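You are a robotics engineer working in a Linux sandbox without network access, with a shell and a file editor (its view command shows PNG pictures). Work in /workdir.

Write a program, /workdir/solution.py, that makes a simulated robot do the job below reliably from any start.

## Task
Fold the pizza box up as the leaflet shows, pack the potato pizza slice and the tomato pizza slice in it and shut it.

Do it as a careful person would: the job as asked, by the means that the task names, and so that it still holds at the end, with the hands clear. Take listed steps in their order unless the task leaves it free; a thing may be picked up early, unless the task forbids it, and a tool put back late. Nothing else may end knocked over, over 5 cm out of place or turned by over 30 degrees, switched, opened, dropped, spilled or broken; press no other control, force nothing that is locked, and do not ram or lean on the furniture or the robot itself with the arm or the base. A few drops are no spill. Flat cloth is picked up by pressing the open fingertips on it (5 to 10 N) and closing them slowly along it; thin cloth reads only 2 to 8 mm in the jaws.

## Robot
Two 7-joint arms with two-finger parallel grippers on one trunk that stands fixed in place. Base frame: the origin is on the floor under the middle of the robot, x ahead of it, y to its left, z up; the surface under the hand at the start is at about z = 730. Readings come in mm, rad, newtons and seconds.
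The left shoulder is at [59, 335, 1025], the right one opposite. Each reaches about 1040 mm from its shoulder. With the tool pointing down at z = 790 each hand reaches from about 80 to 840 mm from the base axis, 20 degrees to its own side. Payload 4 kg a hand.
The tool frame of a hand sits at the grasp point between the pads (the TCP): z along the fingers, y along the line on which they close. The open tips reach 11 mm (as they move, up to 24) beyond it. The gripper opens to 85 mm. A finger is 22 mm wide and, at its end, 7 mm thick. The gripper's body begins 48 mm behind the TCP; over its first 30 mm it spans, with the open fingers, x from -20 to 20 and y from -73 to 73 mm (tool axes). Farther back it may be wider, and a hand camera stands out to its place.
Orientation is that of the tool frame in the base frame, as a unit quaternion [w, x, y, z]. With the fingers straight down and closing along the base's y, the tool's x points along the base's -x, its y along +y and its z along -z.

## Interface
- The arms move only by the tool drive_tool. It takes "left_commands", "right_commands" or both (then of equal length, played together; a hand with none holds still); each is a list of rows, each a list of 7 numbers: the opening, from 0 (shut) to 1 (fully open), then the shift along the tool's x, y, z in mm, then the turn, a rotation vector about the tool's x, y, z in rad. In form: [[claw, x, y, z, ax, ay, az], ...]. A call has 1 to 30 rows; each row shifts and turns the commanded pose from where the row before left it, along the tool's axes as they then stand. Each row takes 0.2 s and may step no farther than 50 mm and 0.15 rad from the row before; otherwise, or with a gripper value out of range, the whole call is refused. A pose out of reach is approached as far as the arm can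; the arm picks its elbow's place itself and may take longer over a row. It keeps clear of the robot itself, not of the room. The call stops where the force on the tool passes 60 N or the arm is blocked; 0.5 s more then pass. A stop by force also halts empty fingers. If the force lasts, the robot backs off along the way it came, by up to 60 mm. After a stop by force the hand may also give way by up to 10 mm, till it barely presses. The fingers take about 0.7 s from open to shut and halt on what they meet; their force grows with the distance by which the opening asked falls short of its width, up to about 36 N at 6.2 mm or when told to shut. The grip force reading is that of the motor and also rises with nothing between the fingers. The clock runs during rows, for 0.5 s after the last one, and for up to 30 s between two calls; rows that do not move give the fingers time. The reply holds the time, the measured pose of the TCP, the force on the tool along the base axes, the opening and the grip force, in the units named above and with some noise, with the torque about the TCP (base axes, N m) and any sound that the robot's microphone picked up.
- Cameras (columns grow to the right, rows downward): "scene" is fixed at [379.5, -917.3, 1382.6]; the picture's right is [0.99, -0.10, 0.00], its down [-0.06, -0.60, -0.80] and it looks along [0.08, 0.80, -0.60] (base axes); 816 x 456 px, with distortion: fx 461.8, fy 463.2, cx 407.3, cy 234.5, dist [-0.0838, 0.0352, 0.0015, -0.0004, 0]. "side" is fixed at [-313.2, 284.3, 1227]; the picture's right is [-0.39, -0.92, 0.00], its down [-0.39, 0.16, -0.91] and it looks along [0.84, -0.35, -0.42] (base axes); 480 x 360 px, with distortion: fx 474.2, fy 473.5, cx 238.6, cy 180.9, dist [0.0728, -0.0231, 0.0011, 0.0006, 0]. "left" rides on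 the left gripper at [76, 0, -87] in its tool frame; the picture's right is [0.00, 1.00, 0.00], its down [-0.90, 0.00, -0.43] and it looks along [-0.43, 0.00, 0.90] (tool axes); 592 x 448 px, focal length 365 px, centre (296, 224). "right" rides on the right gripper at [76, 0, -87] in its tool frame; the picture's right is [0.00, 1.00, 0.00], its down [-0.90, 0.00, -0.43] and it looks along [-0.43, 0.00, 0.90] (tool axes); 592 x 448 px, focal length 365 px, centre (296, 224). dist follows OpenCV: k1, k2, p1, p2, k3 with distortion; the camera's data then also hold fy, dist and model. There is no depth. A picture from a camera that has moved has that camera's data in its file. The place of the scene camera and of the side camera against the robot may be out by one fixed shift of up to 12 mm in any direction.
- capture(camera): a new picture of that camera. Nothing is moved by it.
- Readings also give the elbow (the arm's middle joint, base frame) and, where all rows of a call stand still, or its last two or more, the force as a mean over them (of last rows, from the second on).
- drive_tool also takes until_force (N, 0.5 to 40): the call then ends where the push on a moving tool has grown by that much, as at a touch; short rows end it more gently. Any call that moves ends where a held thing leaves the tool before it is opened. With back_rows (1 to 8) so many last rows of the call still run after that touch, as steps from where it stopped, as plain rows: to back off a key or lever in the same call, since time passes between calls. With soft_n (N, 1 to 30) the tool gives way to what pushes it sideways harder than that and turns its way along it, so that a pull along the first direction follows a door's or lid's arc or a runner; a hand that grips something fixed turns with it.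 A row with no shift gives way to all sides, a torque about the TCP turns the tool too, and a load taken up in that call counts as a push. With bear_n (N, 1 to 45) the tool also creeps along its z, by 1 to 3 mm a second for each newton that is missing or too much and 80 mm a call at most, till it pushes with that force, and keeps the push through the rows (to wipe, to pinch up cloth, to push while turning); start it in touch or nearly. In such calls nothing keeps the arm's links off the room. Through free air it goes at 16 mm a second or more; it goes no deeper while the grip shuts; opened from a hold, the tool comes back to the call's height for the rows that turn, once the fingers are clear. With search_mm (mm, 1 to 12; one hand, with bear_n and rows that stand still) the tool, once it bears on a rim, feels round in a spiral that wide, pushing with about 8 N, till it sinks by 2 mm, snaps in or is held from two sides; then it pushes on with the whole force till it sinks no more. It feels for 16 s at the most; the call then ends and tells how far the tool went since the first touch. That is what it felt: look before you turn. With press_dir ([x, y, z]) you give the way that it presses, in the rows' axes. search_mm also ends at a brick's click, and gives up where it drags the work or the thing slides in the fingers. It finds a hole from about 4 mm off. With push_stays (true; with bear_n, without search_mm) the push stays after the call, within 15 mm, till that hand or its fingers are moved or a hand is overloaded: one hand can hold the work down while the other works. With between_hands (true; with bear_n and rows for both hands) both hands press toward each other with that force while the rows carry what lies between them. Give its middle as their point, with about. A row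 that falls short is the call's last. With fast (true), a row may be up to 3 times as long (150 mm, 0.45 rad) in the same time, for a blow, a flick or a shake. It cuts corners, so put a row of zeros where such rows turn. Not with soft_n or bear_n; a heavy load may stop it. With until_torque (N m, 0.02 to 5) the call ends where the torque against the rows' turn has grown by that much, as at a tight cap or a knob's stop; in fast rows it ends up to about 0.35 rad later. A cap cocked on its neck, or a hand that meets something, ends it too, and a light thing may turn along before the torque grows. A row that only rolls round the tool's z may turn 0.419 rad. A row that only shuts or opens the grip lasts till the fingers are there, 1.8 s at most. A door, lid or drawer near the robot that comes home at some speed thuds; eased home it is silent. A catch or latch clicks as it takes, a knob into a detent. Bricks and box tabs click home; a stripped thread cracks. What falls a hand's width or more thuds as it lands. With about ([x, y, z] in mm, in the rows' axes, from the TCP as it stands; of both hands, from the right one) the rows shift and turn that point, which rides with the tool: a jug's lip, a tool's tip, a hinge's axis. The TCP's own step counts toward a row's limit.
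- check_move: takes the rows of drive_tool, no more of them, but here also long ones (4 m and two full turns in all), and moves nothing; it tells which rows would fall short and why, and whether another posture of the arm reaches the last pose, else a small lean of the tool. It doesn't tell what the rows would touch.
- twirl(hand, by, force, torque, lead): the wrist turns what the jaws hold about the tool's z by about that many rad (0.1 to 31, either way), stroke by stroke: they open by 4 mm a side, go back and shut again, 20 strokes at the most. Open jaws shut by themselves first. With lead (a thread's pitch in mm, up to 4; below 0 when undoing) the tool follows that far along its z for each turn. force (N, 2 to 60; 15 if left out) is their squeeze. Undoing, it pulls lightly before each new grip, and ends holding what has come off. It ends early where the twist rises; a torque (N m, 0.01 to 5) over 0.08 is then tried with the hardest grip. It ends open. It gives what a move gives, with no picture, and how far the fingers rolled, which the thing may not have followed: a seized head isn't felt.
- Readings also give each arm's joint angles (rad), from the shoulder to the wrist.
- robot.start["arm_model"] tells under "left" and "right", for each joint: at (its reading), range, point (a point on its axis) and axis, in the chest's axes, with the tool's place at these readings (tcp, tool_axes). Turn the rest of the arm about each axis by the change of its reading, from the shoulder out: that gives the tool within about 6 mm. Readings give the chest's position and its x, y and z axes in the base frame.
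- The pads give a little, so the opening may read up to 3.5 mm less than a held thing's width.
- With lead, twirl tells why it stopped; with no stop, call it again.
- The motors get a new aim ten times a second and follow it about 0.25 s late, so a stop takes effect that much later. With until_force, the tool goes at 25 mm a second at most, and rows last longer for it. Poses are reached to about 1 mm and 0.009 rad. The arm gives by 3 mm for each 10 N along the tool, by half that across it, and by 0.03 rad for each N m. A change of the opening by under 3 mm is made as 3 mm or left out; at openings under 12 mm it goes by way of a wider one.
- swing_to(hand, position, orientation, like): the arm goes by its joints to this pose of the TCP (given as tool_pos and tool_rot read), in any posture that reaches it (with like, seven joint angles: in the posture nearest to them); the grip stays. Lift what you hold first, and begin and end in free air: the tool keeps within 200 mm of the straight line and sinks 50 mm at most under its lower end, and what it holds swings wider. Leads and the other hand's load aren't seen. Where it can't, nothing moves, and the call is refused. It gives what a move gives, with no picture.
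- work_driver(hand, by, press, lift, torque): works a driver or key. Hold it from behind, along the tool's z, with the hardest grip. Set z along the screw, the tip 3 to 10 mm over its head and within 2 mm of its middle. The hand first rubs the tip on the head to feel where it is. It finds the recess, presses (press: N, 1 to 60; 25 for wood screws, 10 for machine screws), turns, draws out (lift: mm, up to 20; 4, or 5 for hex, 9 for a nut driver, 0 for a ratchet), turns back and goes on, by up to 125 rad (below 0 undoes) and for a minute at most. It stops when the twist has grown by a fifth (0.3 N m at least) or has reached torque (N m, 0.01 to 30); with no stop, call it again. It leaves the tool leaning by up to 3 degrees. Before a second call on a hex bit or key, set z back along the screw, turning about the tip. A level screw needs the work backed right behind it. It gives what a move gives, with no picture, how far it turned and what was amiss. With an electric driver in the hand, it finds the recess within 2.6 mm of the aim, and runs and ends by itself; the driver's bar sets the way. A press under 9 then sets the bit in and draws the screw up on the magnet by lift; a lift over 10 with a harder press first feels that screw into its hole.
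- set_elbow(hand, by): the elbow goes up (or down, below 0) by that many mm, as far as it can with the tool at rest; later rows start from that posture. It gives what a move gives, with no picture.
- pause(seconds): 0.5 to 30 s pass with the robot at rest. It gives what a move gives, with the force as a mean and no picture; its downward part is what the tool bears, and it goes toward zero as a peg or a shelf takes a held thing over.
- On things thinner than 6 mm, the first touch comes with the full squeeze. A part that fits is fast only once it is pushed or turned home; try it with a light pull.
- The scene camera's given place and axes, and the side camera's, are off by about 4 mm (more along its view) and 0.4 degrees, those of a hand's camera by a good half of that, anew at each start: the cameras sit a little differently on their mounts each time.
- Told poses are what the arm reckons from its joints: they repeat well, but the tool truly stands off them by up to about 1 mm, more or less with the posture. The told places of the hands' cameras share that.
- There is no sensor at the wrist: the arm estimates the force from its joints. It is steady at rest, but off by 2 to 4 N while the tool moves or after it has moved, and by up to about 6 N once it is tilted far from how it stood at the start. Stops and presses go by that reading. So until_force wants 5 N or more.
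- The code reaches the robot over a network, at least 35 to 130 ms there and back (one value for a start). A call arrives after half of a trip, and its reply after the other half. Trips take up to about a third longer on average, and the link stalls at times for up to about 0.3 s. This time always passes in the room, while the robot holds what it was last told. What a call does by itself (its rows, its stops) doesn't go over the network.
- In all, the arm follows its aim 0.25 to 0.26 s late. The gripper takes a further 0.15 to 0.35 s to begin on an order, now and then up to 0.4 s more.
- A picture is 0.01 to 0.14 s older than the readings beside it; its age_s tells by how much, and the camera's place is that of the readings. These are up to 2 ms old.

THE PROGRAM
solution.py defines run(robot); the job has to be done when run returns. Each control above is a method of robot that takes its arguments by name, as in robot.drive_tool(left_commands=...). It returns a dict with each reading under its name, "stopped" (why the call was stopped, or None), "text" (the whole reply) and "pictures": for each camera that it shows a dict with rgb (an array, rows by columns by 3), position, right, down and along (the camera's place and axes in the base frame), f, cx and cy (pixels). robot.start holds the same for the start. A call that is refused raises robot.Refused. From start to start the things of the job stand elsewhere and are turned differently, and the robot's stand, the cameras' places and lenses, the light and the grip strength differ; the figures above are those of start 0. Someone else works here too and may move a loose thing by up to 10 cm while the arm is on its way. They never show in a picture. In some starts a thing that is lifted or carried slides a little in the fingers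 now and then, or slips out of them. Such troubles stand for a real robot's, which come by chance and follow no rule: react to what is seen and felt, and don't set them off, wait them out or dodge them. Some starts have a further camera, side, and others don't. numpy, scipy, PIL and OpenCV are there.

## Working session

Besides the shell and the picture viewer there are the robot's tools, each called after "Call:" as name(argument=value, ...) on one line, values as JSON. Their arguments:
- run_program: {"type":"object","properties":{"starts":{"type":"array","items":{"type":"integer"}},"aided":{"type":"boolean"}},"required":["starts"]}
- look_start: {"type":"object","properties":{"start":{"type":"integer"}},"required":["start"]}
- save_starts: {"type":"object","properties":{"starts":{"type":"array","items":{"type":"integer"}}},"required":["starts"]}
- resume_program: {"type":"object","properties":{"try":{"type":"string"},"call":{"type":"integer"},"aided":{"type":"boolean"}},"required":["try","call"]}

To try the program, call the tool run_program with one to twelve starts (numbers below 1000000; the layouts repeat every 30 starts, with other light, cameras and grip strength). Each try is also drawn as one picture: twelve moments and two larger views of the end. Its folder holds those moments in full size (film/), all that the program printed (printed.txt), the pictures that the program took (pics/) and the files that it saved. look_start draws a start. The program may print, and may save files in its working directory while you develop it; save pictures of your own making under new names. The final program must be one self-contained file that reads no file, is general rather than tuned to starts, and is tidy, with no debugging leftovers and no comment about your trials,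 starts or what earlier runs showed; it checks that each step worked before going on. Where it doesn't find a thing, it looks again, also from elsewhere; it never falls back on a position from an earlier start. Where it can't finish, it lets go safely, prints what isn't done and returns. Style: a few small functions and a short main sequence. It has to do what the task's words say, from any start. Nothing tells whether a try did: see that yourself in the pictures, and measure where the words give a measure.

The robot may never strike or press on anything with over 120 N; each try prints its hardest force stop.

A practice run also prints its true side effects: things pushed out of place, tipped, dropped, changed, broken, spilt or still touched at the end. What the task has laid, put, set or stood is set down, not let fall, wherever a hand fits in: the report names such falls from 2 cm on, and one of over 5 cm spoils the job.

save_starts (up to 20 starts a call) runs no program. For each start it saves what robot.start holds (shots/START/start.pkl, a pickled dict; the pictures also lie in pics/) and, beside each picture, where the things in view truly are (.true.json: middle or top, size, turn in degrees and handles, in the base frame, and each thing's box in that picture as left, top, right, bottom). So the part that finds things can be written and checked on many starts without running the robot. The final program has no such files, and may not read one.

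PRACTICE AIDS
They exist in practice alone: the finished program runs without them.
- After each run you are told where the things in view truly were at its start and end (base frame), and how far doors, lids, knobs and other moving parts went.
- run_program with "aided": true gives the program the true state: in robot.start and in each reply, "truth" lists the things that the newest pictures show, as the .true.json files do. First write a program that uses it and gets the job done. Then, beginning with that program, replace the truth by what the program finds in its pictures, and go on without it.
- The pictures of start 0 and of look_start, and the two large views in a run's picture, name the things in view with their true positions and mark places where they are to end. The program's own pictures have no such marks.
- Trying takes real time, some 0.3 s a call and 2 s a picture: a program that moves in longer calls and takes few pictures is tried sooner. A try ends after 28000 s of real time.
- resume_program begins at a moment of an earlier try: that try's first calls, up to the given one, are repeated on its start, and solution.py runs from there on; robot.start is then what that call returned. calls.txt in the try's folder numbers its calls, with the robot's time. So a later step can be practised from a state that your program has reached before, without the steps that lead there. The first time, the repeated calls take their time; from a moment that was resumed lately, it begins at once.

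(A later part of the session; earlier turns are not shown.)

```bash
cd /workdir && cat src/f_main.py src/c_motion.py src/c2_look.py dev.py
```

```text
# ---------------------------------------------------------------- the job

def back_off(hands):
    """Loosen any pinch and lift both hands straight up."""
    for hand in END:
        position, axes, width = hands.aim[hand]
        if 1 < hands.width(hand) < 30:
            width = hands.width(hand) + 20
        above = vec(*position[:2], max(position[2] + 60, TABLE + 190))
        try:
            hands.travel({hand: [(position, axes, width)] * 3 + [(above, axes, width)]}, 20)
        except Blocked:
            pass


def ensure(hands, box, what, action, done, guesses):
    """Repeat a step until a look at the box shows that it has worked."""
    for _ in range(4):
        if done(box):
            break
        try:
            action(hands, box)
        except Blocked:
            back_off(hands)
        box = review(hands, box, guesses)
    if not done(box):
        raise Trouble(what)
    return box


def angles(name, *values):
    return [{name: value} for value in values]


def fold_tray(hands, box):
    for sx in (1, -1):
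        box = ensure(hands, box, "a side is not up", partial(raise_side, sx=sx),
                     lambda box: box["side", sx] > 60, angles(("side", sx), 73, 50, 30, 15, 0))
    for hand in (R, L):
        near, far = (("ear", sx, END[hand]) for sx in (1, -1))
        box = ensure(hands, box, "an ear is not folded in", partial(fold_ears, hand=hand),
                     lambda box: min(box[near], box[far]) >= 55,
                     [{near: a, far: b} for a in (86, 40, 0) for b in (86, 40, 0)])
    box = ensure(hands, box, "the inner wall is not creased", crease_inner_wall,
                 lambda box: box["inner"] > 60, angles("inner", 76, 50, 30, 14, 0))
    locked = {"front": 90, "top": 85, "inner": 95, ("side", 1): 89, ("side", -1): 89}
    return ensure(hands, box, "the front wall is not locked", fold_front,
                  lambda box: box["front"] > 80,
                  [locked] + [{"front": a, "top": b} for a in (8, 30, 52) for b in (0, 30)])


def fold_front(hands, box):
    """Lock the front wall. If it has sprung back, first set the ears by which the sides are held."""
    if box["front"] > 15:
        fold_ears(hands, box, R)
        box = inspect(hands, box)
    raise_front_wall(hands, box)
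    roll_inner_wall(hands, box)
    seat_tabs(hands, box)


def fold_lid(hands, box):
    box = ensure(hands, box, "the back wall is not raised", raise_back_wall,
                 lambda box: box["back"] > 25,
                 [{"back": a, "lid": b, "flap": 0} for a, b in ((38, 16), (22, 16), (5, 12), (0, 0))])
    for sx in (-1, 1):
        box = ensure(hands, box, "a wing of the lid is not folded", partial(fold_wing, sx=sx),
                     lambda box: box["wing", sx] > 83,
                     [{("wing", sx): a, "flap": b} for a in (87, 70, 35, 0) for b in (-20, -5)])
    return ensure(hands, box, "the lid's flap is not folded", fold_flap,
                  lambda box: box["flap"] > 42,
                  [{"flap": a, "back": b, "lid": c} for a in (59, 30, -5)
                   for b, c in ((27, 15), (20, 9), (38, 15))])


def shut(hands, box):
    closed = {"back": 90, "lid": 91, "flap": 92, ("wing", 1): 89, ("wing", -1): 89}
    return ensure(hands, box, "the lid does not stay shut", shut_lid,
                  lambda box: box["back"] + box["lid"] > 171,
                  [closed, {"back": 86, "lid": 78, "flap": -6}]
                  + [{"back": a, "lid": b} for a, b in ((88, 75), (60, 50), (45, 35), (32, 16))])


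def run(robot):
    hands = Hands(robot)
    todo = ["fold the tray", "fold the lid", "pack the potato slice", "pack the tomato slice",
            "shut the box"]
    try:
        box, views = survey(hands)
        free = table_map(views)[0] | footprint(box, 10)
        slices = find_slices(hands, views)
        box = move_box(hands, box, plan_place(box, free, TRAY_STAGE))
        box = fold_tray(hands, calibrate(hands, box))
        todo.pop(0)
        box = fold_lid(hands, move_box(hands, box, plan_place(box, free, LID_STAGE)))
        todo.pop(0)
        for piece, side in zip(slices, (1, -1)):
            box = pack(hands, box, piece, side)
            todo.pop(0)
        shut(hands, box)
    except (Trouble, robot.Refused) as trouble:
        back_off(hands)
        print(f"Stopped: {trouble}. Not done: {', '.join(todo)}.")


# ---------------------------------------------------------------- motion

GIVE = 0.5  # mm that an arm yields for each newton


def rows_between(start, end, step):
    """The rows of a straight move between two waypoints (TCP, tool axes, opening)."""
    (position, axes, _), (target, target_axes, width) = start, end
    spin = Rotation.from_matrix(axes.T @ target_axes).as_rotvec()
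    count = int(max(np.linalg.norm(target - position) / step, np.linalg.norm(spin) / 0.14)) + 1
    shift, spin = (target - position) / count @ axes, spin / count
    return [[float(value) for value in
             (width / 85, *Rotation.from_rotvec(-i * spin).apply(shift), *spin)]
            for i in range(count)]


class Hands:
    """Both arms, with the waypoints that they were last sent to and their cameras' mounts."""

    def __init__(self, robot):
        self.robot, self.reading = robot, dict(robot.start)
        self.mount = {hand: np.zeros(8) for hand in END}
        self.aim = {hand: (*self.pose(hand), min(85.0, self.width(hand))) for hand in END}
        self.pressing, self.heard = set(), ""

    def pose(self, hand):
        w, x, y, z = self.reading[hand + "_tool_rot"]
        return (vec(*self.reading[hand + "_tool_pos"]) + vec(*self.mount[hand][6:], 0),
                Rotation.from_quat([x, y, z, w]).as_matrix())

    def width(self, hand):
        return self.reading[hand + "_grip_width"]

    def grip(self, hand):
        return self.reading[hand + "_gripper_force"]

    def force(self, hand):
        return vec(*self.reading[hand + "_contact_force"])

    def lag(self, hand):
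        """How far the hand is held back from where it was sent."""
        return self.pose(hand)[0] - self.aim[hand][0]

    def check_arrived(self, hand, what):
        if np.linalg.norm(self.lag(hand)) > 16:
            raise Blocked(what)

    def note(self, reply):
        self.reading.update(reply)
        self.heard += "".join(re.findall("heard.*", reply["text"]))

    def sync(self, hand, loaded=False):
        """Take the hand's aim from its measured pose."""
        position, axes = self.pose(hand)
        if loaded and np.linalg.norm(self.force(hand)) > 7:
            position = position - GIVE * self.force(hand)
        self.aim[hand] = (position, axes, self.aim[hand][2])

    def play(self, rows):
        """Play both hands' rows together; the number of the row at which they ended early, or 0."""
        self.pressing -= set(rows)
        count = max(map(len, rows.values()))
        rows = {hand: own + [own[-1][:1] + [0.0] * 6] * (count - len(own))
                for hand, own in rows.items()}
        for first in range(0, count, 30):
            self.note(self.robot.drive_tool(
                **{hand + "_commands": own[first:first + 30] for hand, own in rows.items()}))
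            if self.reading["stopped"] or "out of reach" in self.reading["text"]:
                row = re.search(r"row (\d+)", self.reading["text"])
                return first + (int(row.group(1)) if row else 1)
        return 0

    def move(self, paths, step=40.0, carrying=False):
        """Lead the hands through their waypoints; one that is out of reach is left out."""
        for _ in range(8):
            rows, ends = {hand: [] for hand in paths}, {hand: [] for hand in paths}
            for hand, path in paths.items():
                for waypoint in path:
                    rows[hand] += rows_between(self.aim[hand], waypoint, step)
                    ends[hand].append(len(rows[hand]))
                    self.aim[hand] = waypoint
            row = self.play(rows)
            if not row:
                return
            held = {hand: [self.aim[hand]] for hand in END if hand not in self.pressing}
            for hand in held:
                self.sync(hand, loaded=True)
            reason, text = self.reading["stopped"], self.reading["text"]
            if reason and (carrying or "left the tool" not in reason):
                raise Blocked(reason)
            for hand, path in paths.items():
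                held[hand] = [point for point, end in zip(path, ends[hand]) if end >= row] or path[-1:]
                if hand + " hand out of reach" in text:
                    held[hand] = held[hand][1:] or [self.aim[hand]]
            paths = held
        raise Blocked("the hands do not get through")

    def travel(self, paths, step=40.0):
        """A move that ends in free air."""
        self.move(paths, step)
        for hand in paths:
            self.sync(hand)

    def press(self, hand, force, slant):
        """Bear down with the shut fingers, and go on doing so until this hand is moved."""
        direction = (slant - Z) / np.linalg.norm(slant - Z) @ self.aim[hand][1]
        self.note(self.robot.drive_tool(**{hand + "_commands": [[0.0] * 7] * 7}, bear_n=force,
                                        push_stays=True, press_dir=direction.tolist()))
        self.sync(hand, loaded=True)
        if "limit" in (self.reading["stopped"] or ""):
            raise Blocked(self.reading["stopped"])
        self.pressing.add(hand)

    def wait(self, seconds):
        self.note(self.robot.pause(seconds=seconds))

    def look(self, hand):
        picture = self.robot.capture(camera=hand)["pictures"][hand]
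        return View(picture, self.mount[hand], self.width(hand))


# ---------------------------------------------------------------- looking and making room

POSTURE = {L: [-0.1, 0.3, -0.6, 1.45, 0.2, 1.45, 2.6], R: [-0.55, 0.4, -1.1, 1.5, 0.35, 1.45, 2.6]}
SHOULDER = {L: vec(59, 335, 1025), R: vec(59, -335, 1025)}


def sweeps(hands):
    """Sets of views of the whole table from high up, each set from other places."""
    table = Box(470, -90, 180)
    for spread in (260, 200, 310):
        views = []
        hands.travel({hand: [(vec(*position[:2], max(position[2], 1060)), axes, 0)]
                      for hand, (position, axes, _) in hands.aim.items()})
        for hand in END:
            position = table.at((0, END[hand] * spread, 326), upright(0))[0]
            with suppress(hands.robot.Refused):
                hands.note(hands.robot.swing_to(hand=hand, position=position.tolist(),
                                                orientation=[0, 0, 1, 0], like=POSTURE[hand]))
            hands.sync(hand)
        for azimuth in (0, 90, 180, 270):
            hands.travel({hand: [table.at((0, END[hand] * spread, 326), upright(-END[hand] * azimuth))]
                          for hand in END})
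            views += [hands.look(hand) for hand in END]
        yield views


def fit_mounts(hands, box, views):
    """Fit the box's place together with how the cameras sit on their mounts."""
    box = fit_box(box, views, {"x": 10, "y": 10, "yaw": 5}, calibrate=True)
    for hand in END:
        hands.sync(hand)
    return box


def survey(hands):
    """Search the table for the flat blank; the box and the views that show it."""
    for views in sweeps(hands):
        box = find_box(Box(0, 0, 0), views, range(0, 360, 4))
        if misfit(box, views) < 0.15:
            return fit_mounts(hands, box, views), views
    raise Trouble("the box is nowhere to be seen")


def go_to_view(hands, box):
    """Take both hands up over the box's two ends, their wrists unwound."""
    lid_up = box["back"] + box["lid"] > 15
    paths = {}
    for hand, tip in (L, (0, -110, 200)), (R, (0, 200, 370) if lid_up else (0, 130, 200)):
        position, axes, width = hands.aim[hand]
        wound = wrap(END[hand] * (box["yaw"] - azimuth_of(axes)) - 135) + 135
        paths[hand] = [(position + up * Z, axes, width) for up in (15, 25, 60) if position[2] < TABLE + 60]
        paths[hand] += [box.at(tip, upright(-END[hand] * angle))
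                        for angle in (90, 180, 270) if angle == 270 or wound < angle - 30]
    hands.travel(paths)


def inspect(hands, box, guesses=({},)):
    """Look at the box and fit its place and folds; search the table if it is not there."""
    wide_views = sweeps(hands)
    for limit in 0.06, 0.1, 0.15, 0.2:
        go_to_view(hands, box.changed(guesses[0]))
        views = [hands.look(hand) for hand in END]
        seen = best_fit(box, views, guesses)
        if misfit(seen, views) < limit:
            return seen
        views = next(wide_views, views)
        seen = min((best_fit(find_box(box.changed(guess), views), views, [guess]) for guess in guesses),
                   key=partial(misfit, views=views))
        if misfit(seen, views) < 0.3:
            box = box.moved(*seen.place())
    raise Trouble("the box does not look as it should")


def calibrate(hands, box):
    """Fit the cameras' mounts to views of the flat blank from three sides."""
    views = []
    for quarter in (2, 1, 0):
        hands.travel({hand: [box.at((0, y, 190), upright(90 * END[hand] * (1 + part)))
                             for part in ((1, 2) if quarter == 2 else (quarter,))]
                      for hand, y in ((L, -140), (R, 170))})
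        views += [hands.look(hand) for hand in END]
    return fit_mounts(hands, box, views)


# For each stage: the wrists' outermost places, and the room (x, y, radius) that the hands need.
TRAY_STAGE = ([(L, (50, -25, 340)), (L, (-80, -120, 340)), (L, (0, -110, 530)),
               (R, (70, 183, 345)), (R, (80, 120, 340)), (R, (-213, -30, 336))],
              [(0, -215, 55), (147, -25, 22), (-147, 25, 30), (-125, 126, 30), (-125, -126, 30)])
LID_STAGE = ([(L, (-37, -58, 330)), (L, (0, -110, 530)), (R, (237, 390, 390)),
              (R, (-265, 425, 420)), (R, (0, 590, 300))],
             [(0, -100, 40), (0, 370, 25), (-124, 250, 40)])


def placed_points(places, points):
    """Box points for many places (x, y, yaw) of the box at once, as base-frame (x, y)."""
    cosine, sine = cs(places[:, 2:])
    x, y = np.array(points, float).T[:2]
    return np.dstack([places[:, :1] + cosine * x - sine * y, places[:, 1:2] + sine * x + cosine * y])


def plan_place(box, free, stage):
    """The best place for this stage that the box can be slid to in a straight line."""
    wrists, rooms = stage
    passable = free.copy()
    passable[:np.argmax(free.sum(axis=1) > 120) + 2] = 1  # the box may overhang the near edge
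    rim = edge_points(box.moved(0, 0, 0))[0][::3]

    def clearance(places, points, cells=free):
        room = cv2.distanceTransform(cells, cv2.DIST_L2, 5) * CELL
        return sample(room, map_cells(placed_points(places, points)))

    now = box.place()
    places = np.vstack([now, np.mgrid[360:521:10, -340:-19:10, 150:211:5].reshape(3, -1).T])
    places[:, 2] = now[2] + wrap(places[:, 2] - now[2])
    cost = np.maximum(0, 18 - clearance(places, rim).min(axis=1)) ** 2 * 4
    cost += np.sum(np.maximum(0, np.array(rooms)[:, 2] - clearance(places, rooms)) ** 2, axis=1) * 4
    for hand, wrist in wrists:
        flat = np.linalg.norm(placed_points(places, [wrist])[:, 0] - SHOULDER[hand][:2], axis=1)
        reach = np.hypot(flat, TABLE + wrist[2] - SHOULDER[hand][2])
        cost += np.maximum(0, np.maximum(280 - reach, reach - 690)) ** 2
    cost += 1.5 * wrap(places[:, 2] - 176) ** 2
    cost[1:] += 150 + 0.5 * np.linalg.norm((places[1:] - now) * (1, 1, 4), axis=1)
    least = min(clearance(places[:1], rim, passable).min(), 10) - 2
    return next(place for place in places[np.argsort(cost)]
                if clearance(np.linspace(now, place, 12), rim, passable).min() >= least)


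def slide(hands, box, place):
    """Press on floor and lid and slide the box over the table."""
    def fingers(box, up):
        return {L: box.at((0, -35, up + 3), leant(L, 20)), R: box.at((-45, 215, up), leant(R))}

    def paths(stages):
        return {hand: [fingers(*stage)[hand] for stage in stages] for hand in END}

    target = box.moved(*place)
    hands.travel(paths([(box, 110), (box, 7)]))
    hands.move(paths([(box, -2.5)]), 4)
    count = int(np.linalg.norm((place - box.place()) * (1, 1, 4)) / 10) + 2
    hands.move(paths([(box.moved(*on), -2.5) for on in np.linspace(box.place(), place, count)]), 15)
    hands.move({hand: [(position - hands.lag(hand) * (1, 1, 0), axes, width)]
                for hand, (position, axes, width) in hands.aim.items()}, 5)
    hands.travel(paths([(target, 2), (target, 8), (target, 90)]))
    return target


def tow(hands, box, place):
    """Take the tray by its front wall and slide it over the table."""
    def astride(box, up, width):
        return box.at((0, -88, up), upright(180, 0, 30), width)

    target = box.moved(*place)
    hands.travel({L: [astride(box, 130, 40), astride(box, 36, 40)]}, 25)
    hands.move({L: [astride(box, 36, 7)] * 6 + [astride(target, 36, 7)]}, 10)
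    hands.travel({L: [astride(target, 36, 40)] * 4 + [astride(target, 130, 40)]}, 25)
    return target


def move_box(hands, box, place):
    """Slide the box to a place; it lags behind the fingers, so repeat."""
    for leeway in 7, 7, 12, 18, 24:
        goal = vec(*place[:2], box["yaw"] + wrap(place[2] - box["yaw"]))
        if np.all(np.abs(goal - box.place()) < leeway * vec(1, 1, 0.5)):
            break
        try:
            box = (tow if box["back"] > 15 else slide)(hands, box, goal)
        except Blocked:
            back_off(hands)
        box = inspect(hands, box)
    return box


def review(hands, box, guesses=({},)):
    """Inspect the box after a step; while it is open, bring it back if it has been moved far."""
    seen = inspect(hands, box, guesses)
    x, y, yaw = seen.place() - box.place()
    if seen["back"] + seen["lid"] < 90 and (np.hypot(x, y) > 40 or abs(wrap(yaw)) > 15):
        return move_box(hands, seen, box.place())
    return seen


# ================================================================ dev wrapper
import pickle as _pk, sys as _sys, time as _tm, glob as _gl, traceback as _tb
_LOG=open('log.txt','w'); _T={}; _ANG={}; _S={'box':None,'pics':[],'t0':_tm.time(),'saved':{},'free':None}
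def _say(*a): print(*a,file=_LOG,flush=True)
_SH={'left side':('side',-1),'right side':('side',1),'left front ear':('ear',-1,-1),'right front ear':('ear',1,-1),'left back ear':('ear',-1,1),'right back ear':('ear',1,1),'front wall':'front','wall top':'top','inner wall':'inner','back wall':'back','lid':'lid','left lid wing':('wing',-1),'right lid wing':('wing',1),'lid flap':'flap'}
def _nm(k): return k if isinstance(k,str) else k[0][0]+''.join('+' if v>0 else '-' for v in k[1:])
def _upd(r):
    for t in r.get('truth') or []: _T[t['name']]=t
def _tbox():
    if 'pizza box' not in _T: return None
    t=_T['pizza box']; return Box(*t['centre'][:2],t['yaw']%360).changed({v:_T['pizza box '+k]['now'] for k,v in _SH.items() if 'pizza box '+k in _T})
_f=lambda v: ','.join(f'{x:.0f}' for x in v)
def _state():
    t=_tbox(); b=_S['box']
    if t is None or b is None: return ''
    o=_f(b.frame()[1].T[:2]@(t.frame()[0]-b.frame()[0]))+f",{wrap(t['yaw']-b['yaw']):.0f}"+(f" tilt{_T['pizza box']['tilt']}" if _T['pizza box']['tilt'] else '')
    for k in _SH.values():
        if abs(t[k]-_ANG.get(k,0))>1.9: o+=f" {_nm(k)}={t[k]:.0f}"; _ANG[k]=t[k]
    return o
class _Robot:
    def __init__(s,r): s._r=r; s.start=r.start; s.Refused=r.Refused; _upd(r.start); s.n=0
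    def __getattr__(s,name):
        def call(**kw):
            r=getattr(s._r,name)(**kw); _upd(r); s.n+=1
            extra=[l for l in r['text'].split('\n') if not l.startswith(('clock','left_','right_','chest','left joints','right joints','stops so far','left joints','right joints'))]
            if name=='capture':
                P=r['pictures'][kw['camera']]; H=_S['hands']; h=kw['camera']
                _S['pics'].append(dict({k:v for k,v in P.items() if k!='rgb'},png=cv2.imencode('.png',P['rgb'][...,::-1])[1],hand=h,width=H.width(h) if h in END else 0,mount=H.mount[h].copy() if h in END else None,truth=dict(_T),box=_S['box'].state if _S['box'] else None,clock=H.reading['clock'],by=_sys._getframe(2).f_code.co_name,tool=H.pose(h) if h in END else None))
            elif extra: _say('   !',*[e.split('; the commanded')[0].replace('out of reach, approached as far as the arm can','OOR').replace('(1 is at the shoulder)','') for e in extra])
            return r
        return call
_move=Hands.move
def _logged(s,paths,step=40.0,**kw):
    fr=_sys._getframe(1)
    if fr.f_code.co_name in ('travel','bring'): fr=fr.f_back
    try: return _move(s,paths,step,**kw)
    finally:
        b=_S['box'] or Box(0,0,0); c,B=b.frame(); o=f"[{s.reading['clock']:.0f}] {fr.f_code.co_name[:9]}:{fr.f_lineno-fr.f_code.co_firstlineno}"
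        for h in paths:
            p,A=s.pose(h); o+=f" {h[0].upper()}({_f(B.T@(p+A[:,2]*tip_reach(s.width(h))-c))})"
            e=B.T@s.lag(h)
            if np.linalg.norm(e)>2.2: o+=f" e({_f(e)}) F({_f(B.T@vec(*s.reading[h+'_contact_force']))})"
            if s.width(h)>0.5: o+=f" w{s.width(h):.1f}"
            if 40<s.width(h)<60: o+=f" g{s.reading[h+'_gripper_force']:.1f}"
            if abs(s.reading[h+'_joint angles'][6])>2.9: o+=f" J7 {s.reading[h+'_joint angles'][6]:.2f}"
        _say(o,'|',_state())
Hands.move=_logged
_press=Hands.press
def _press2(s,h,*a): _press(s,h,*a); _say(f"   press {h} F({_f(s.force(h))})")
Hands.press=_press2
_init=Hands.__init__
def _init2(s,robot): _init(s,robot); _S['hands']=s
Hands.__init__=_init2
_mis=misfit
def misfit(*a,**k):
    r=_mis(*a,**k); _S['support']=f'{r:.3f}'; return r
_S['support']=''
def _wrap(name):
    f=globals()[name]
    def g(*a,**k):
        r=f(*a,**k); b=r[0] if isinstance(r,tuple) else r; _S['box']=b; t=_tbox(); H=_S['hands']
        if name=='survey' and _S['free'] is None: _S['free']=table_map(r[1])[0]|footprint(b,10)
        _say(f"== {name} call {H.robot.n} pic {len(_S['pics'])} real {_tm.time()-_S['t0']:.0f} at {_f(b.place())} mis {_S['support']} err {_state()} ::",*[f"{_nm(q)}={b[q]:.0f}"+(f"/{t[q]:.0f}" if t else '') for q in PANELS if abs(b[q])>3 or (t and abs(t[q])>3)],'j7',*[round(H.reading[h+'_joint angles'][6],1) for h in END])
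        _S['saved'][H.reading['clock'],H.robot.n]=dict(key=_key(H.reading),box=b.state,mount={h:m.copy() for h,m in H.mount.items()},free=_S['free'],slices=[dict(score=q.score,place=vec(*q.place.middle[:2],q.place.top,q.place.heading),st=list(q.stencils.values())) for q in _S.get('slices',())],opening={h:H.aim[h][2] for h in END})
        _pk.dump(_S['saved'],open('state.pkl','wb'))
        return r
    globals()[name]=g
def _key(r): return vec(r['clock']/4,*r['left_tool_pos'],*r['right_tool_pos'])
for _n in ('survey','inspect','calibrate'): _wrap(_n)
_SN=('potato pizza slice','tomato pizza slice')
def _serr(q):
    n=_SN[_S['slices'].index(q)]; P=q.place; o=f"{n[:3]} at {_f([*P.middle[:2],P.top,*Rotation.from_matrix(P.axes).as_euler('ZYX',degrees=True)])}"; t=_T.get(n)
    if not t: return o
    a=t['yaw']+90; d=(P.points(-12*Z)-t['centre'])@turn(Z,a)
    return o+f" err {_f([*d,wrap(P.heading-a,180)])}"+(f" TILT {t['tilt']}" if t['tilt'] else '')
_fs=find_slices
def find_slices(*a):
    r=_S['slices']=_fs(*a); _say('== slices',*[f"{q.score:.2f} "+_serr(q) for q in r]); return r
_match=match
def match(*a,**k):
    r=_match(*a,**k); _S['score']=r[0]; return r
_find=Slice.find
def _find2(s,*a,**k):
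    r=_find(s,*a,**k); _say(f"== find pic {len(_S['pics'])} call {_S['hands'].robot.n} {_S['score']:.2f}",_serr(s)); return r
Slice.find=_find2
_findt=Slice.find_tilted
def _findt2(s,*a,**k):
    t0=_tm.time(); r=_findt(s,*a,**k); _say(f"   (tilted, {_tm.time()-t0:.0f}s)"); return r
Slice.find_tilted=_findt2
_holding=holding
def holding(H,q):
    r=_holding(H,q); t=_T.get(_SN[_S['slices'].index(q)]); hp=held_place(H)
    _say(f"== hold {r} {_S['score']:.2f} g{H.grip(L):.1f} slid {q.slid:.0f} rel",t and _f((vec(*t['centre'])-hp.points(-10*Z))@hp.axes)+f" t{t['tilt']}"); return r
_watch=still_there
def still_there(H,b):
    r=_watch(H,b); _say('== watch','same' if r else 'MOVED',_S['support']); return r
_run=run
def run(robot):
    robot=_Robot(robot)
    try:
        if robot.start['clock']>0.01:
            k=_key(robot.start)
            for f in sorted(_gl.glob('/workdir/runs/*/state.pkl'))[::-1]:
                d=min(_pk.load(open(f,'rb')).values(),key=lambda d:np.abs(d['key']-k).max() if isinstance(d,dict) else 1e9)
                if isinstance(d,dict) and np.abs(d['key']-k).max()<1.5: break
            else: raise SystemExit('NO STATE')
            H=Hands(robot); H.mount=d['mount']; b=Box(0,0,0).changed(d['box']); _S['box']=b; _S['free']=d['free']; _say('resumed',f)
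            for h in END: H.aim[h]=(*H.aim[h][:2],d['opening'][h])
            _S['slices']=[Slice.__new__(Slice) for q in d['slices']]
            for q,v in zip(_S['slices'],d['slices']): vars(q).update(v,place=level(v['place'],*v['place'][2:4]),in_hand=None,slid=0,stencils={detail:v['st'][0],partial(sauce,least=1.75):v['st'][1]})
            resume(H,b,d['free'],_S['slices'])
        else: _run(robot)
    except Exception: _say(_tb.format_exc()); raise
    finally:
        _pk.dump(_S['pics'],open('views.pkl','wb'))
        if _tbox(): _say('END',' '.join(f"{_nm(k)}={_tbox()[k]:.0f}" for k in _SH.values()))
```

```bash
cd /workdir && ls runs/093_start150/ runs/093_start150/film runs/093_start150/pics | tr '\n' ' '; cat src/a_base.py
```

```text
runs/093_start150/: calls.txt film film.png pics printed.txt solution.py  runs/093_start150/film: 00_0s.png 01_36s.png 02_71s.png 03_96s.png 04_122s.png 05_158s.png 06_211s.png 07_263s.png 08_333s.png 09_414s.png 10_555s.png 11_658s.png  runs/093_start150/pics: 000_left.json 000_left.png 000_right.json 000_right.png 000_scene.json 000_scene.png 000_side.json 000_side.png 006_left.json 006_left.png 007_right.json 007_right.png 009_left.json 009_left.png 010_right.json 010_right.png 013_left.json 013_left.png 014_right.json 014_right.png 016_left.json 016_left.png 017_right.json 017_right.png 026_left.json 026_left.png 027_right.json 027_right.png 036_left.json 036_left.png 037_right.json 037_right.png 045_left.json 045_left.png 046_right.json 046_right.png 049_left.json 049_left.png 050_right.json 050_right.png 052_left.json 052_left.png 053_right.json 053_right.png 056_left.json 056_left.png 057_right.json 057_right.png 075_left.json 075_left.png 076_right.json 076_right.png 098_left.json 098_left.png 099_right.json 099_right.png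 113_left.json 113_left.png 114_right.json 114_right.png 128_left.json 128_left.png 129_right.json 129_right.png 150_left.json 150_left.png 151_right.json 151_right.png 183_left.json 183_left.png 184_right.json 184_right.png 192_left.json 192_left.png 193_right.json 193_right.png 212_left.json 212_left.png 213_right.json 213_right.png 227_left.json 227_left.png 228_right.json 228_right.png 242_left.json 242_left.png 243_right.json 243_right.png 255_left.json 255_left.png 256_right.json 256_right.png 258_left.json 258_left.png 260_left.json 260_left.png 262_left.json 262_left.png 267_left.json 267_left.png 269_left.json 269_left.png 272_right.json 272_right.png 273_left.json 273_left.png 276_left.json 276_left.png 280_left.json 280_left.png 281_right.json 281_right.png 283_left.json 283_left.png 285_left.json 285_left.png 288_left.json 288_left.png 290_left.json 290_left.png 292_left.json 292_left.png 296_left.json 296_left.png 298_left.json 298_left.png 301_right.json 301_right.png 302_left.json 302_left.png 305_left.json 305_left.png 310_left.json 310_left.png 311_right.json 311_right.png 313_left.json 313_left.png 315_left.json 315_left.png 344_left.json 344_left.png 345_right.json 345_right.png 351_left.json 351_left.png 352_right.json 352_right.png 358_left.json 358_left.png 359_right.json 359_right.png 365_left.json 365_left.png 366_right.json 366_right.png """Fold the pizza box, pack both slices and shut it.

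Lengths are in mm and angles in degrees. The box frame lies on the table under the
middle of the box's floor: y points from the front wall to the lid, z points up.
"""
import re
from contextlib import suppress
from functools import partial
from itertools import chain, product

import cv2
import numpy as np
from scipy.spatial.transform import Rotation

TABLE = 730.0
L, R = "left", "right"
END = {L: -1, R: 1}  # the end of the box, as a sign of its y, at which each hand works
OTHER = {L: R, R: L}
X, Y, Z = np.eye(3)


class Trouble(Exception):
    """A step did not work and could not be put right."""


class Blocked(Trouble):
    """A move was stopped on its way."""


# ---------------------------------------------------------------- geometry

def vec(*values):
    return np.array(values, float)


def cs(angle):
    return vec(np.cos(np.radians(angle)), np.sin(np.radians(angle)))


def turn(axis, angle):
    return Rotation.from_rotvec(np.radians(angle) * np.asarray(axis, float)).as_matrix()


def wrap(angle, period=360.0):
    return (angle + period / 2) % period - period / 2


def pointing(z, x):
    """Tool axes with the fingers along z and the camera's side toward x."""
    z = z / np.linalg.norm(z)
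    y = np.cross(z, x)
    y /= np.linalg.norm(y)
    return np.column_stack([np.cross(y, z), y, z])


def upright(azimuth, to_y=0.0, to_x=0.0):
    """Fingers down with the camera toward azimuth, then the wrist leant toward +y and +x."""
    return turn(Y, to_x) @ turn(X, -to_y) @ pointing(-Z, vec(*cs(azimuth), 0))


def azimuth_of(axes):
    """The azimuth of tool axes, once they are set upright by the shortest turn."""
    return np.degrees(np.arctan2(axes[1, 0] + axes[0, 1], axes[0, 0] - axes[1, 1]))


def leant(hand, angle=0.0):
    """Fingers down, with camera and wrist toward the hand's own end of the box."""
    return upright(90 * END[hand], END[hand] * angle)


def tip_reach(width):
    """How far the fingertips stand beyond the TCP at this opening."""
    return np.sqrt(57.5 ** 2 - (width / 2 - 5.7) ** 2) - 33.7


# ---------------------------------------------------------------- the box's model

CARD = 2.6


def both_halves(half):
    return half + [(-x, y) for x, y in reversed(half)]


def blank_panels():
    """name: (parent, a point of the crease, outward direction, outline), all in the flat blank."""
    panels = {
        "floor": (None, (0, 0), (1, 0), both_halves([(86.5, -91.5), (86.5, 91.5)])),
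        "front": ("floor", (0, -91.5), (0, -1), both_halves([(88.5, -91.5), (88.5, -141.5)])),
        "top": ("front", (0, -141.5), (0, -1), both_halves([(88.5, -141.5), (88.5, -148)])),
        "inner": ("top", (0, -148), (0, -1), both_halves(
            [(84, -148), (80.7, -195.8), (64, -195.8), (62, -198.8), (33, -198.8), (31, -195.8)])),
        "back": ("floor", (0, 91.5), (0, 1), both_halves([(88.5, 91.5), (88.5, 142)])),
        "lid": ("back", (0, 142), (0, 1), both_halves([(83, 142), (83, 315)])),
        "flap": ("lid", (0, 315), (0, 1), both_halves([(77.7, 315), (65.6, 357)])),
    }
    for sx in (1, -1):
        def mirrored(outline, sy=1):
            return [(sx * x, sy * y) for x, y in outline]
        panels["side", sx] = ("floor", (sx * 86.5, 0), (sx, 0), mirrored(
            [(86.5, -88.3), (136.5, -88.3), (136.5, 88.3), (86.5, 88.3)]))
        panels["wing", sx] = ("lid", (sx * 82, 0), (sx, 0), mirrored(
            [(82, 147), (96, 152.5), (111, 170), (124, 194), (124, 292), (82, 309)]))
        for sy in (1, -1):
            panels["ear", sx, sy] = (("side", sx), (0, sy * 88.3), (0, sy), mirrored(
                [(89.7, 88.3), (134.7, 88.3), (134.7, 126), (124.5, 147), (89.7, 147)], sy))
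    return panels


PANELS = blank_panels()


class Box:
    """Where the box lies and how far each of its creases is folded."""

    def __init__(self, x, y, yaw):
        self.state = {"x": x, "y": y, "yaw": yaw, **dict.fromkeys(PANELS, 0.0)}

    def __getitem__(self, key):
        return self.state[key]

    def changed(self, changes):
        other = Box(0, 0, 0)
        other.state = {**self.state, **changes}
        return other

    def moved(self, x, y, yaw):
        return self.changed({"x": x, "y": y, "yaw": yaw})

    def place(self):
        return vec(self["x"], self["y"], self["yaw"])

    def frame(self):
        return vec(self["x"], self["y"], TABLE), turn(Z, self["yaw"])

    def at(self, tip, axes, width=0.0, offset=(0, 0, 0)):
        """The waypoint that puts the fingertips, shifted by offset (tool axes), at a box point."""
        origin, frame = self.frame()
        axes = frame @ axes
        return origin + frame @ vec(*tip) - axes @ (vec(*offset) + tip_reach(width) * Z), axes, width

    def placements(self):
        """For each panel the (shift, rotation) that takes its flat points into the base frame."""
        origin, axes = self.frame()
        placed = {None: (origin + CARD / 2 * Z, axes)}
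        for name, (parent, point, outward, _) in PANELS.items():
            shift, axes = placed[parent]
            folded = axes @ turn(np.cross(vec(*outward, 0), Z), self[name])
            placed[name] = (shift + (axes - folded) @ vec(*point, 0), folded)
        return placed

    def outlines(self):
        placed = self.placements()
        return {name: placed[name][0] + np.array(panel[3]) @ placed[name][1][:, :2].T
                for name, panel in PANELS.items()}
```

```bash
cd /workdir && python3 -c "
import cv2,numpy as np
P='runs/093_start150/pics/'
a=[cv2.imread(P+n+'.png') for n in ('313_left','315_left','311_right','344_left','345_right','365_left')]
cv2.imwrite('m150.png',np.vstack([np.hstack(a[:3]),np.hstack(a[3:])]))
"; sed -n 1,400p src/b_vision.py
```

```text
# ---------------------------------------------------------------- vision

def edge_samples(spacing=7.0):
    """Points along all panels' edges: panel number, flat point and flat direction of the edge."""
    rows = []
    for number, panel in enumerate(PANELS.values()):
        outline = np.array(panel[3], float)
        for a, b in zip(outline, np.roll(outline, -1, axis=0)):
            length = np.linalg.norm(b - a)
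            count = int(length // spacing)
            for t in (np.arange(count) + 0.5) / max(count, 1):
                rows.append((number, *(a + t * (b - a)), *((b - a) / length)))
    rows = np.array(rows)
    return rows[:, 0].astype(int), rows[:, 1:3], rows[:, 3:]


EDGE_PANEL, EDGE_POINT, EDGE_ALONG = edge_samples()


def edge_points(box):
    """The edge samples in the base frame, with their edges' directions and panels' normals."""
    placed = box.placements()
    shift = np.array([placed[name][0] for name in PANELS])[EDGE_PANEL]
    axes = np.array([placed[name][1] for name in PANELS])[EDGE_PANEL]
    return (shift + np.einsum("nij,nj->ni", axes[:, :, :2], EDGE_POINT),
            np.einsum("nij,nj->ni", axes[:, :, :2], EDGE_ALONG), axes[:, :, 2])


def sample(image, pixels):
    pixels = pixels.astype(np.float32)
    return cv2.remap(image, pixels[..., 0], pixels[..., 1], cv2.INTER_LINEAR)


def convex_hull(mask):
    hull = np.zeros(mask.shape, np.uint8)
    if mask.any():
        cv2.fillConvexPoly(hull, cv2.convexHull(cv2.findNonZero(mask)), 1)
    return hull


class View:
    """A picture from a hand's camera, its pixels sorted by their colour.

    The room's floor is brown too, so only what is brown over the table counts as card.
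    """

    def __init__(self, picture, mount, opening):
        self.mount = mount
        self.position = np.array(picture["position"], float)
        self.axes = np.column_stack([picture[key] for key in ("right", "down", "along")])
        self.focal, self.centre = picture["f"], vec(picture["cx"], picture["cy"]) - 0.5
        rgb = cv2.GaussianBlur(picture["rgb"].astype(np.float32), (0, 0), 0.8) + 1
        rows, columns = np.indices(rgb.shape[:2])
        across = np.abs(columns - self.centre[0])
        beside = np.maximum(0, across - 42 - 1.6 * opening)
        self.clear = ((rows < self.centre[1] + 0.085 * self.focal + 0.6 * beside)
                      | (across < 1.4 * opening - 10))
        lit = self.clear & (rgb.max(axis=2) > 35)
        red, blue = np.log(rgb[..., 0] / rgb[..., 1]), np.log(rgb[..., 2] / rgb[..., 1])
        green = lit & (red < -0.04) & (blue < -0.08)
        self.red = (red - (np.median(red[green]) if green.any() else -0.14)) / 0.335
        self.blue = blue - (np.median(blue[green]) if green.any() else -0.23)
        self.green = rgb[..., 1]
        slope = np.hypot(*np.gradient(np.log(self.green)))
        self.contrast = cv2.dilate(np.minimum(slope / 0.06, 1) * self.clear, np.ones((3, 3)))
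        self.table = (lit & (self.red < 0.28) & (np.abs(self.blue) < 0.13)).astype(np.float32)
        self.brown = (lit & (self.red > 0.7) & (self.red < 1.9)).astype(np.float32)
        self.card = self.brown * convex_hull(cv2.erode(self.table, np.ones((9, 9))))

    def camera(self, mount=None):
        """The camera's place and axes; mount holds its own shift and turn and its arm's offset."""
        mount = self.mount if mount is None else mount
        return (self.position + self.axes @ mount[:3] + vec(*mount[6:], 0),
                self.axes @ turn(mount[3:6], 1))

    def project(self, points, mount=None):
        position, axes = self.camera(mount)
        local = (points - position) @ axes
        return self.centre + self.focal * local[..., :2] / np.maximum(local[..., 2:], 5)

    def silhouette(self, box):
        mask = np.zeros(self.clear.shape, np.uint8)
        for outline in box.outlines().values():
            cv2.fillPoly(mask, [np.round(self.project(outline) * 8).astype(np.int32)], 1, shift=3)
        return mask

    def score(self, box):
        """Card less table under the box's silhouette, and a bonus for edges that lie on contrasts."""
        return (np.sum((self.card - self.table)[self.silhouette(box) > 0])
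                + 25 * sample(self.contrast, self.project(edge_points(box)[0])[None]).sum())

    def rim(self, box):
        """Of the silhouette's rim over the table: how many pixels speak against it and for it."""
        mask = self.silhouette(box)
        inside = cv2.erode(mask, np.ones((7, 7))) > cv2.erode(mask, np.ones((15, 15)))
        outside = cv2.dilate(mask, np.ones((15, 15))) > cv2.dilate(mask, np.ones((7, 7)))
        return vec(self.table[inside].sum() + self.card[outside].sum(),
                   self.table[outside].sum() + self.card[inside].sum())

    def find_edges(self, box, reach):
        """For the silhouette's samples: numbers, outward normals and where card meets table."""
        points, along, normal = edge_points(box)
        pixels = self.project(points)
        out = (self.project(points + along) - pixels) @ [[0, 1], [-1, 0]]
        out /= np.linalg.norm(out, axis=1, keepdims=True) + 1e-9
        mask = self.silhouette(box).astype(np.float32)
        steps = vec(-5, -2.5, 2.5, 5)[:, None, None]
        covered = sample(mask, pixels + steps * out) > 0.2
        before, after = covered[:2].any(axis=0), covered[2:].any(axis=0)
        out[after] *= -1
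        index = np.flatnonzero(before != after)
        if not len(index):
            return index, out[index], pixels[index]
        pixels, out = pixels[index], out[index]
        skin = np.abs(np.sum((self.project(points + normal * CARD / 2)[index] - pixels) * out, 1))
        pixels = pixels + skin[:, None] * out
        offsets = np.arange(-reach - 3, reach + 4.0)
        line = pixels[:, None] + offsets[:, None] * out[:, None]
        red, card, table = (sample(image, line) for image in (self.red, self.brown, self.table))
        inner, outer = red[:, 3:-4], red[:, 4:-3]
        crossing = (inner >= 0.5) & (outer < 0.5) & (card[:, 1:-6] > 0.5) & (table[:, 6:-1] > 0.5)
        place = offsets[3:-4] + (inner - 0.5) / np.maximum(inner - outer, 1e-6)
        place = np.where(crossing, place, np.inf)
        place = place[np.arange(len(index)), np.abs(place).argmin(axis=1)]
        found = np.isfinite(place)
        place = (place - skin)[found]
        return index[found], out[found], pixels[found] + place[:, None] * out[found]


def misfit(box, views):
    wrong, right = sum(view.rim(box) for view in views) + (30, 0)
    return wrong / (wrong + right)


def fit_box(box, views, spread, reaches=(20, 12, 8, 5, 3, 3), calibrate=False):
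    """Fit the named parts of the box's state to its silhouettes in the views.

    spread tells for each of them how far off it may be. With calibrate, the cameras' mounts
    are fitted too.
    """
    keys = list(spread)
    mounts = list({id(view.mount): view.mount for view in views}.values()) if calibrate else []
    scale = vec(*spread.values(), *[2.3, 2.3, 2.3, 0.25, 0.25, 0.25, 1.2, 1.2] * len(mounts))
    prior = vec(*[box[key] for key in keys], *[0] * 8 * len(mounts))
    values = np.concatenate([prior[:len(keys)], *mounts])

    def unpack(values):
        fitted = values[len(keys):].reshape(-1, 8)
        return box.changed(dict(zip(keys, values))), {id(m): f for m, f in zip(mounts, fitted)}

    def misses(values):
        trial, fitted = unpack(values)
        points = edge_points(trial)[0]
        return np.concatenate([
            np.sum((view.project(points[index], fitted.get(id(view.mount))) - edge) * out, axis=1)
            for view, (index, out, edge) in zip(views, edges)])

    for reach in reaches:
        edges = [view.find_edges(unpack(values)[0], reach) for view in views]
        miss = misses(values)
        slope = np.column_stack([(misses(values + 0.01 * step) - miss) / 0.01
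                                 for step in np.diag(scale)])
        change = np.zeros(len(values))
        for _ in range(6):
            weight = 0.3 / (1 + ((miss + slope @ change) / (0.25 * reach)) ** 2)
            change = -np.linalg.solve(slope.T * weight @ slope + np.eye(len(values)),
                                      slope.T * weight @ miss + (values - prior) / scale)
        values = values + change * scale
        for mount in mounts:
            mount[:] = unpack(values)[1][id(mount)]
    return unpack(values)[0]


def best_fit(box, views, guesses):
    """Fit the box from each guess at its folds and keep the fit that explains the views best."""
    def fitted(guess):
        trial = box.changed(guess)
        folds = {name: 6 for name in PANELS if trial[name] or name in guess}
        return fit_box(trial, views, {"x": 6, "y": 6, "yaw": 3, **folds})

    def merit(trial):
        return edge_points(trial)[0][:, 2].min() > TABLE - 10, sum(view.score(trial) for view in views)

    return max(map(fitted, guesses), key=merit)


CELL = 4.0
MAP_CORNER = vec(100, -900)
MAP_SIZE = (250, 400)


def map_cells(points):
    """Base-frame points as (column, row) of the table's map."""
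    return ((points[..., :2] - MAP_CORNER) / CELL)[..., ::-1]


def table_map(views):
    """The table from above: where any view shows bare table, and where the views show card."""
    rows, columns = np.indices(MAP_SIZE) * CELL
    points = np.dstack([rows + MAP_CORNER[0], columns + MAP_CORNER[1], np.full(MAP_SIZE, TABLE)])
    table, card, seen = np.zeros((3, *MAP_SIZE), np.float32)
    for view in views:
        pixels = view.project(points)
        table += sample(view.table, pixels) > 0.9
        card += sample(view.brown, pixels)
        seen += sample(view.clear.astype(np.float32), pixels)
    bare = cv2.morphologyEx((table > 0).astype(np.uint8), cv2.MORPH_OPEN, np.ones((2, 2)))
    return bare, card / np.maximum(seen, 1) * (1 - bare)


def footprint(box, margin=0.0):
    """The cells of the table's map that the low parts of the box cover."""
    mask = np.zeros(MAP_SIZE, np.uint8)
    for outline in box.outlines().values():
        if outline[:, 2].max() < TABLE + 70:
            cv2.fillPoly(mask, [np.round(map_cells(outline) * 8).astype(np.int32)], 1, shift=3)
    return cv2.distanceTransform(1 - mask, cv2.DIST_L2, 3) * CELL <= margin


def find_box(box, views, turns=range(-48, 49, 4)):
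    """Search the table for the box, folded as it is and turned by one of these angles."""
    bare, card = table_map(views)
    half = 100
    places = []
    for yaw in box["yaw"] + np.array(turns):
        trial = box.moved(*(MAP_CORNER + half * CELL), yaw)
        inside, near = (footprint(trial, margin)[:2 * half + 1, :2 * half + 1].astype(np.float32)
                        for margin in (0, 24))
        score = (cv2.filter2D(card - 2.0 * bare, -1, inside / inside.sum())
                 + cv2.filter2D(bare.astype(np.float32), -1, (near - inside) / (near - inside).sum()))
        cell = np.unravel_index(score.argmax(), MAP_SIZE)
        places.append((score.max(), *(MAP_CORNER + CELL * vec(*cell)), yaw))
    found = [fit_box(box.moved(*place[1:]), views, {"x": 10, "y": 10, "yaw": 5})
             for place in sorted(places)[-3:]]
    return min(found, key=partial(misfit, views=views))
```

View /workdir/m150.png

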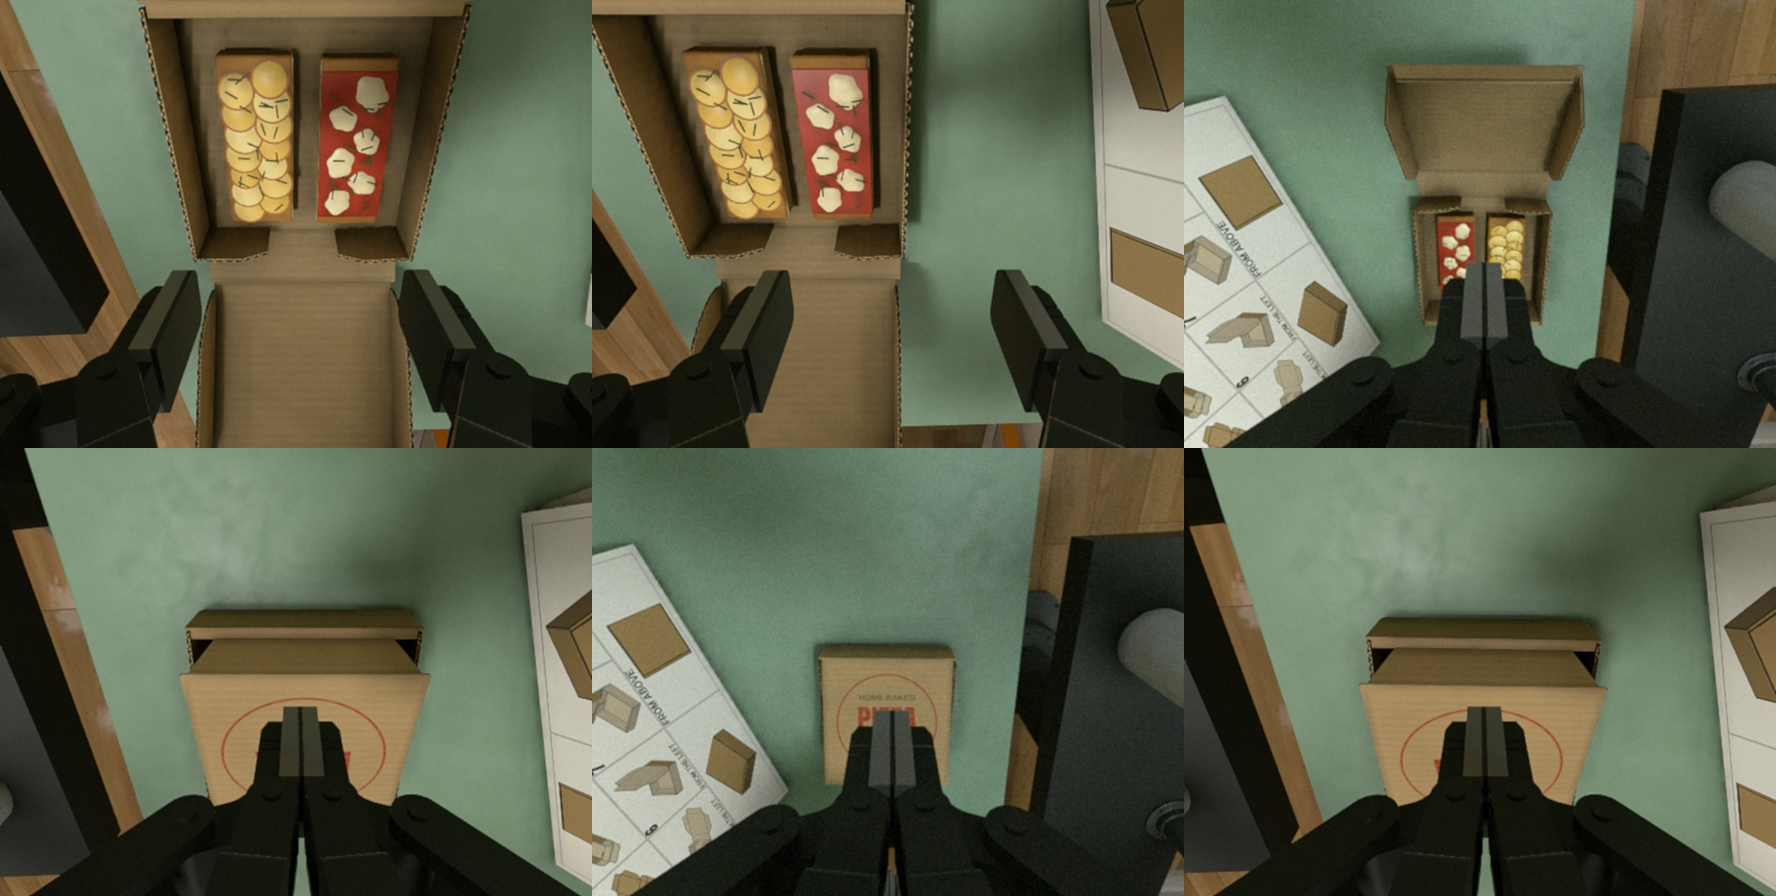

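```bash
cd /workdir && cat t33.py; cat rep.py; cat src/e_slices.py | sed -n '/^def pack/,$p'; cat runs/093_start150/pics/313_left.json; sed -n 1,12p runs/093_start150/calls.txt
```

```text
import json,glob
from dv import *
M=list(pickle.load(open('runs/091_start140/state.pkl','rb')).values())[-1]['mount']
def ld(n):
    d=json.load(open(f'runs/090_start140/pics/{n}.json')); d['rgb']=cv2.imread(f'runs/090_start140/pics/{n}.png')[...,::-1].copy(); return d
b=Box(466,-97,180.6).changed({('side',1):73,('side',-1):73})
near,far=('ear',1,1),('ear',-1,1)
V=[View(ld(n),M[h].copy(),w) for n,h,w in (('131_left',L,0),('132_right',R,60))]
for a in (86,75,65,40):
  for b0 in (b,b.moved(475,-88,192.7)):
    q=best_fit(b0,V,[{near:86,far:a}]); print(a,q.place(),f'{misfit(q,V):.4f}',{k:round(q[k]) for k in PANELS if abs(q[k])>3})
class F:
    def __init__(s,n): s.p=f'/workdir/src/{n}.py'; s.s=open(s.p).read()
    def __call__(s,a,b):
        assert s.s.count(a)==1,(s.s.count(a),a); s.s=s.s.replace(a,b); open(s.p,'w').write(s.s)
    def fn(s,name,text):
        "replace a top-level function"
        import re
        m=re.search(rf'^def {name}\(.*?(?=^\n\n\S|\Z)',s.s,re.S|re.M); assert m,name
        s.s=s.s[:m.start()]+text.strip('\n')+'\n'+s.s[m.end():]; open(s.p,'w').write(s.s)
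def pack(hands, box, piece, side):
    for attempt in range(8):
        views = locate(hands, piece)
        if lies_in(box, piece, side):
            return box
        if attempt:
            piece.find_tilted(views)
        try:
            if pick(hands, piece):
                carry(hands, box, piece, side)
        except Blocked:
            back_off(hands)
        if piece.in_hand:
            if holding(hands, piece):
                set_down(hands, piece)
            let_go(hands)
            piece.in_hand = None
        box = review(hands, box)
    raise Trouble("a slice does not stay in the box")
{"position": [419.0, -139.6, 1007.7], "right": [0.9984, -0.0579, -0.0015], "down": [-0.0465, -0.8164, 0.5755], "along": [-0.0345, -0.5745, -0.8178], "f": 365.3, "cx": 296.0, "cy": 224.0, "age_s": 0.023}1 1.8 s drive_tool
2 3.1 s swing_to
3 4.6 s swing_to
4 5.4 s drive_tool
5 5.5 s capture
6 5.6 s capture
7 8.7 s drive_tool
8 8.7 s capture
9 8.8 s capture
10 11.9 s drive_tool
11 11.9 s capture
12 12.1 s capture
```

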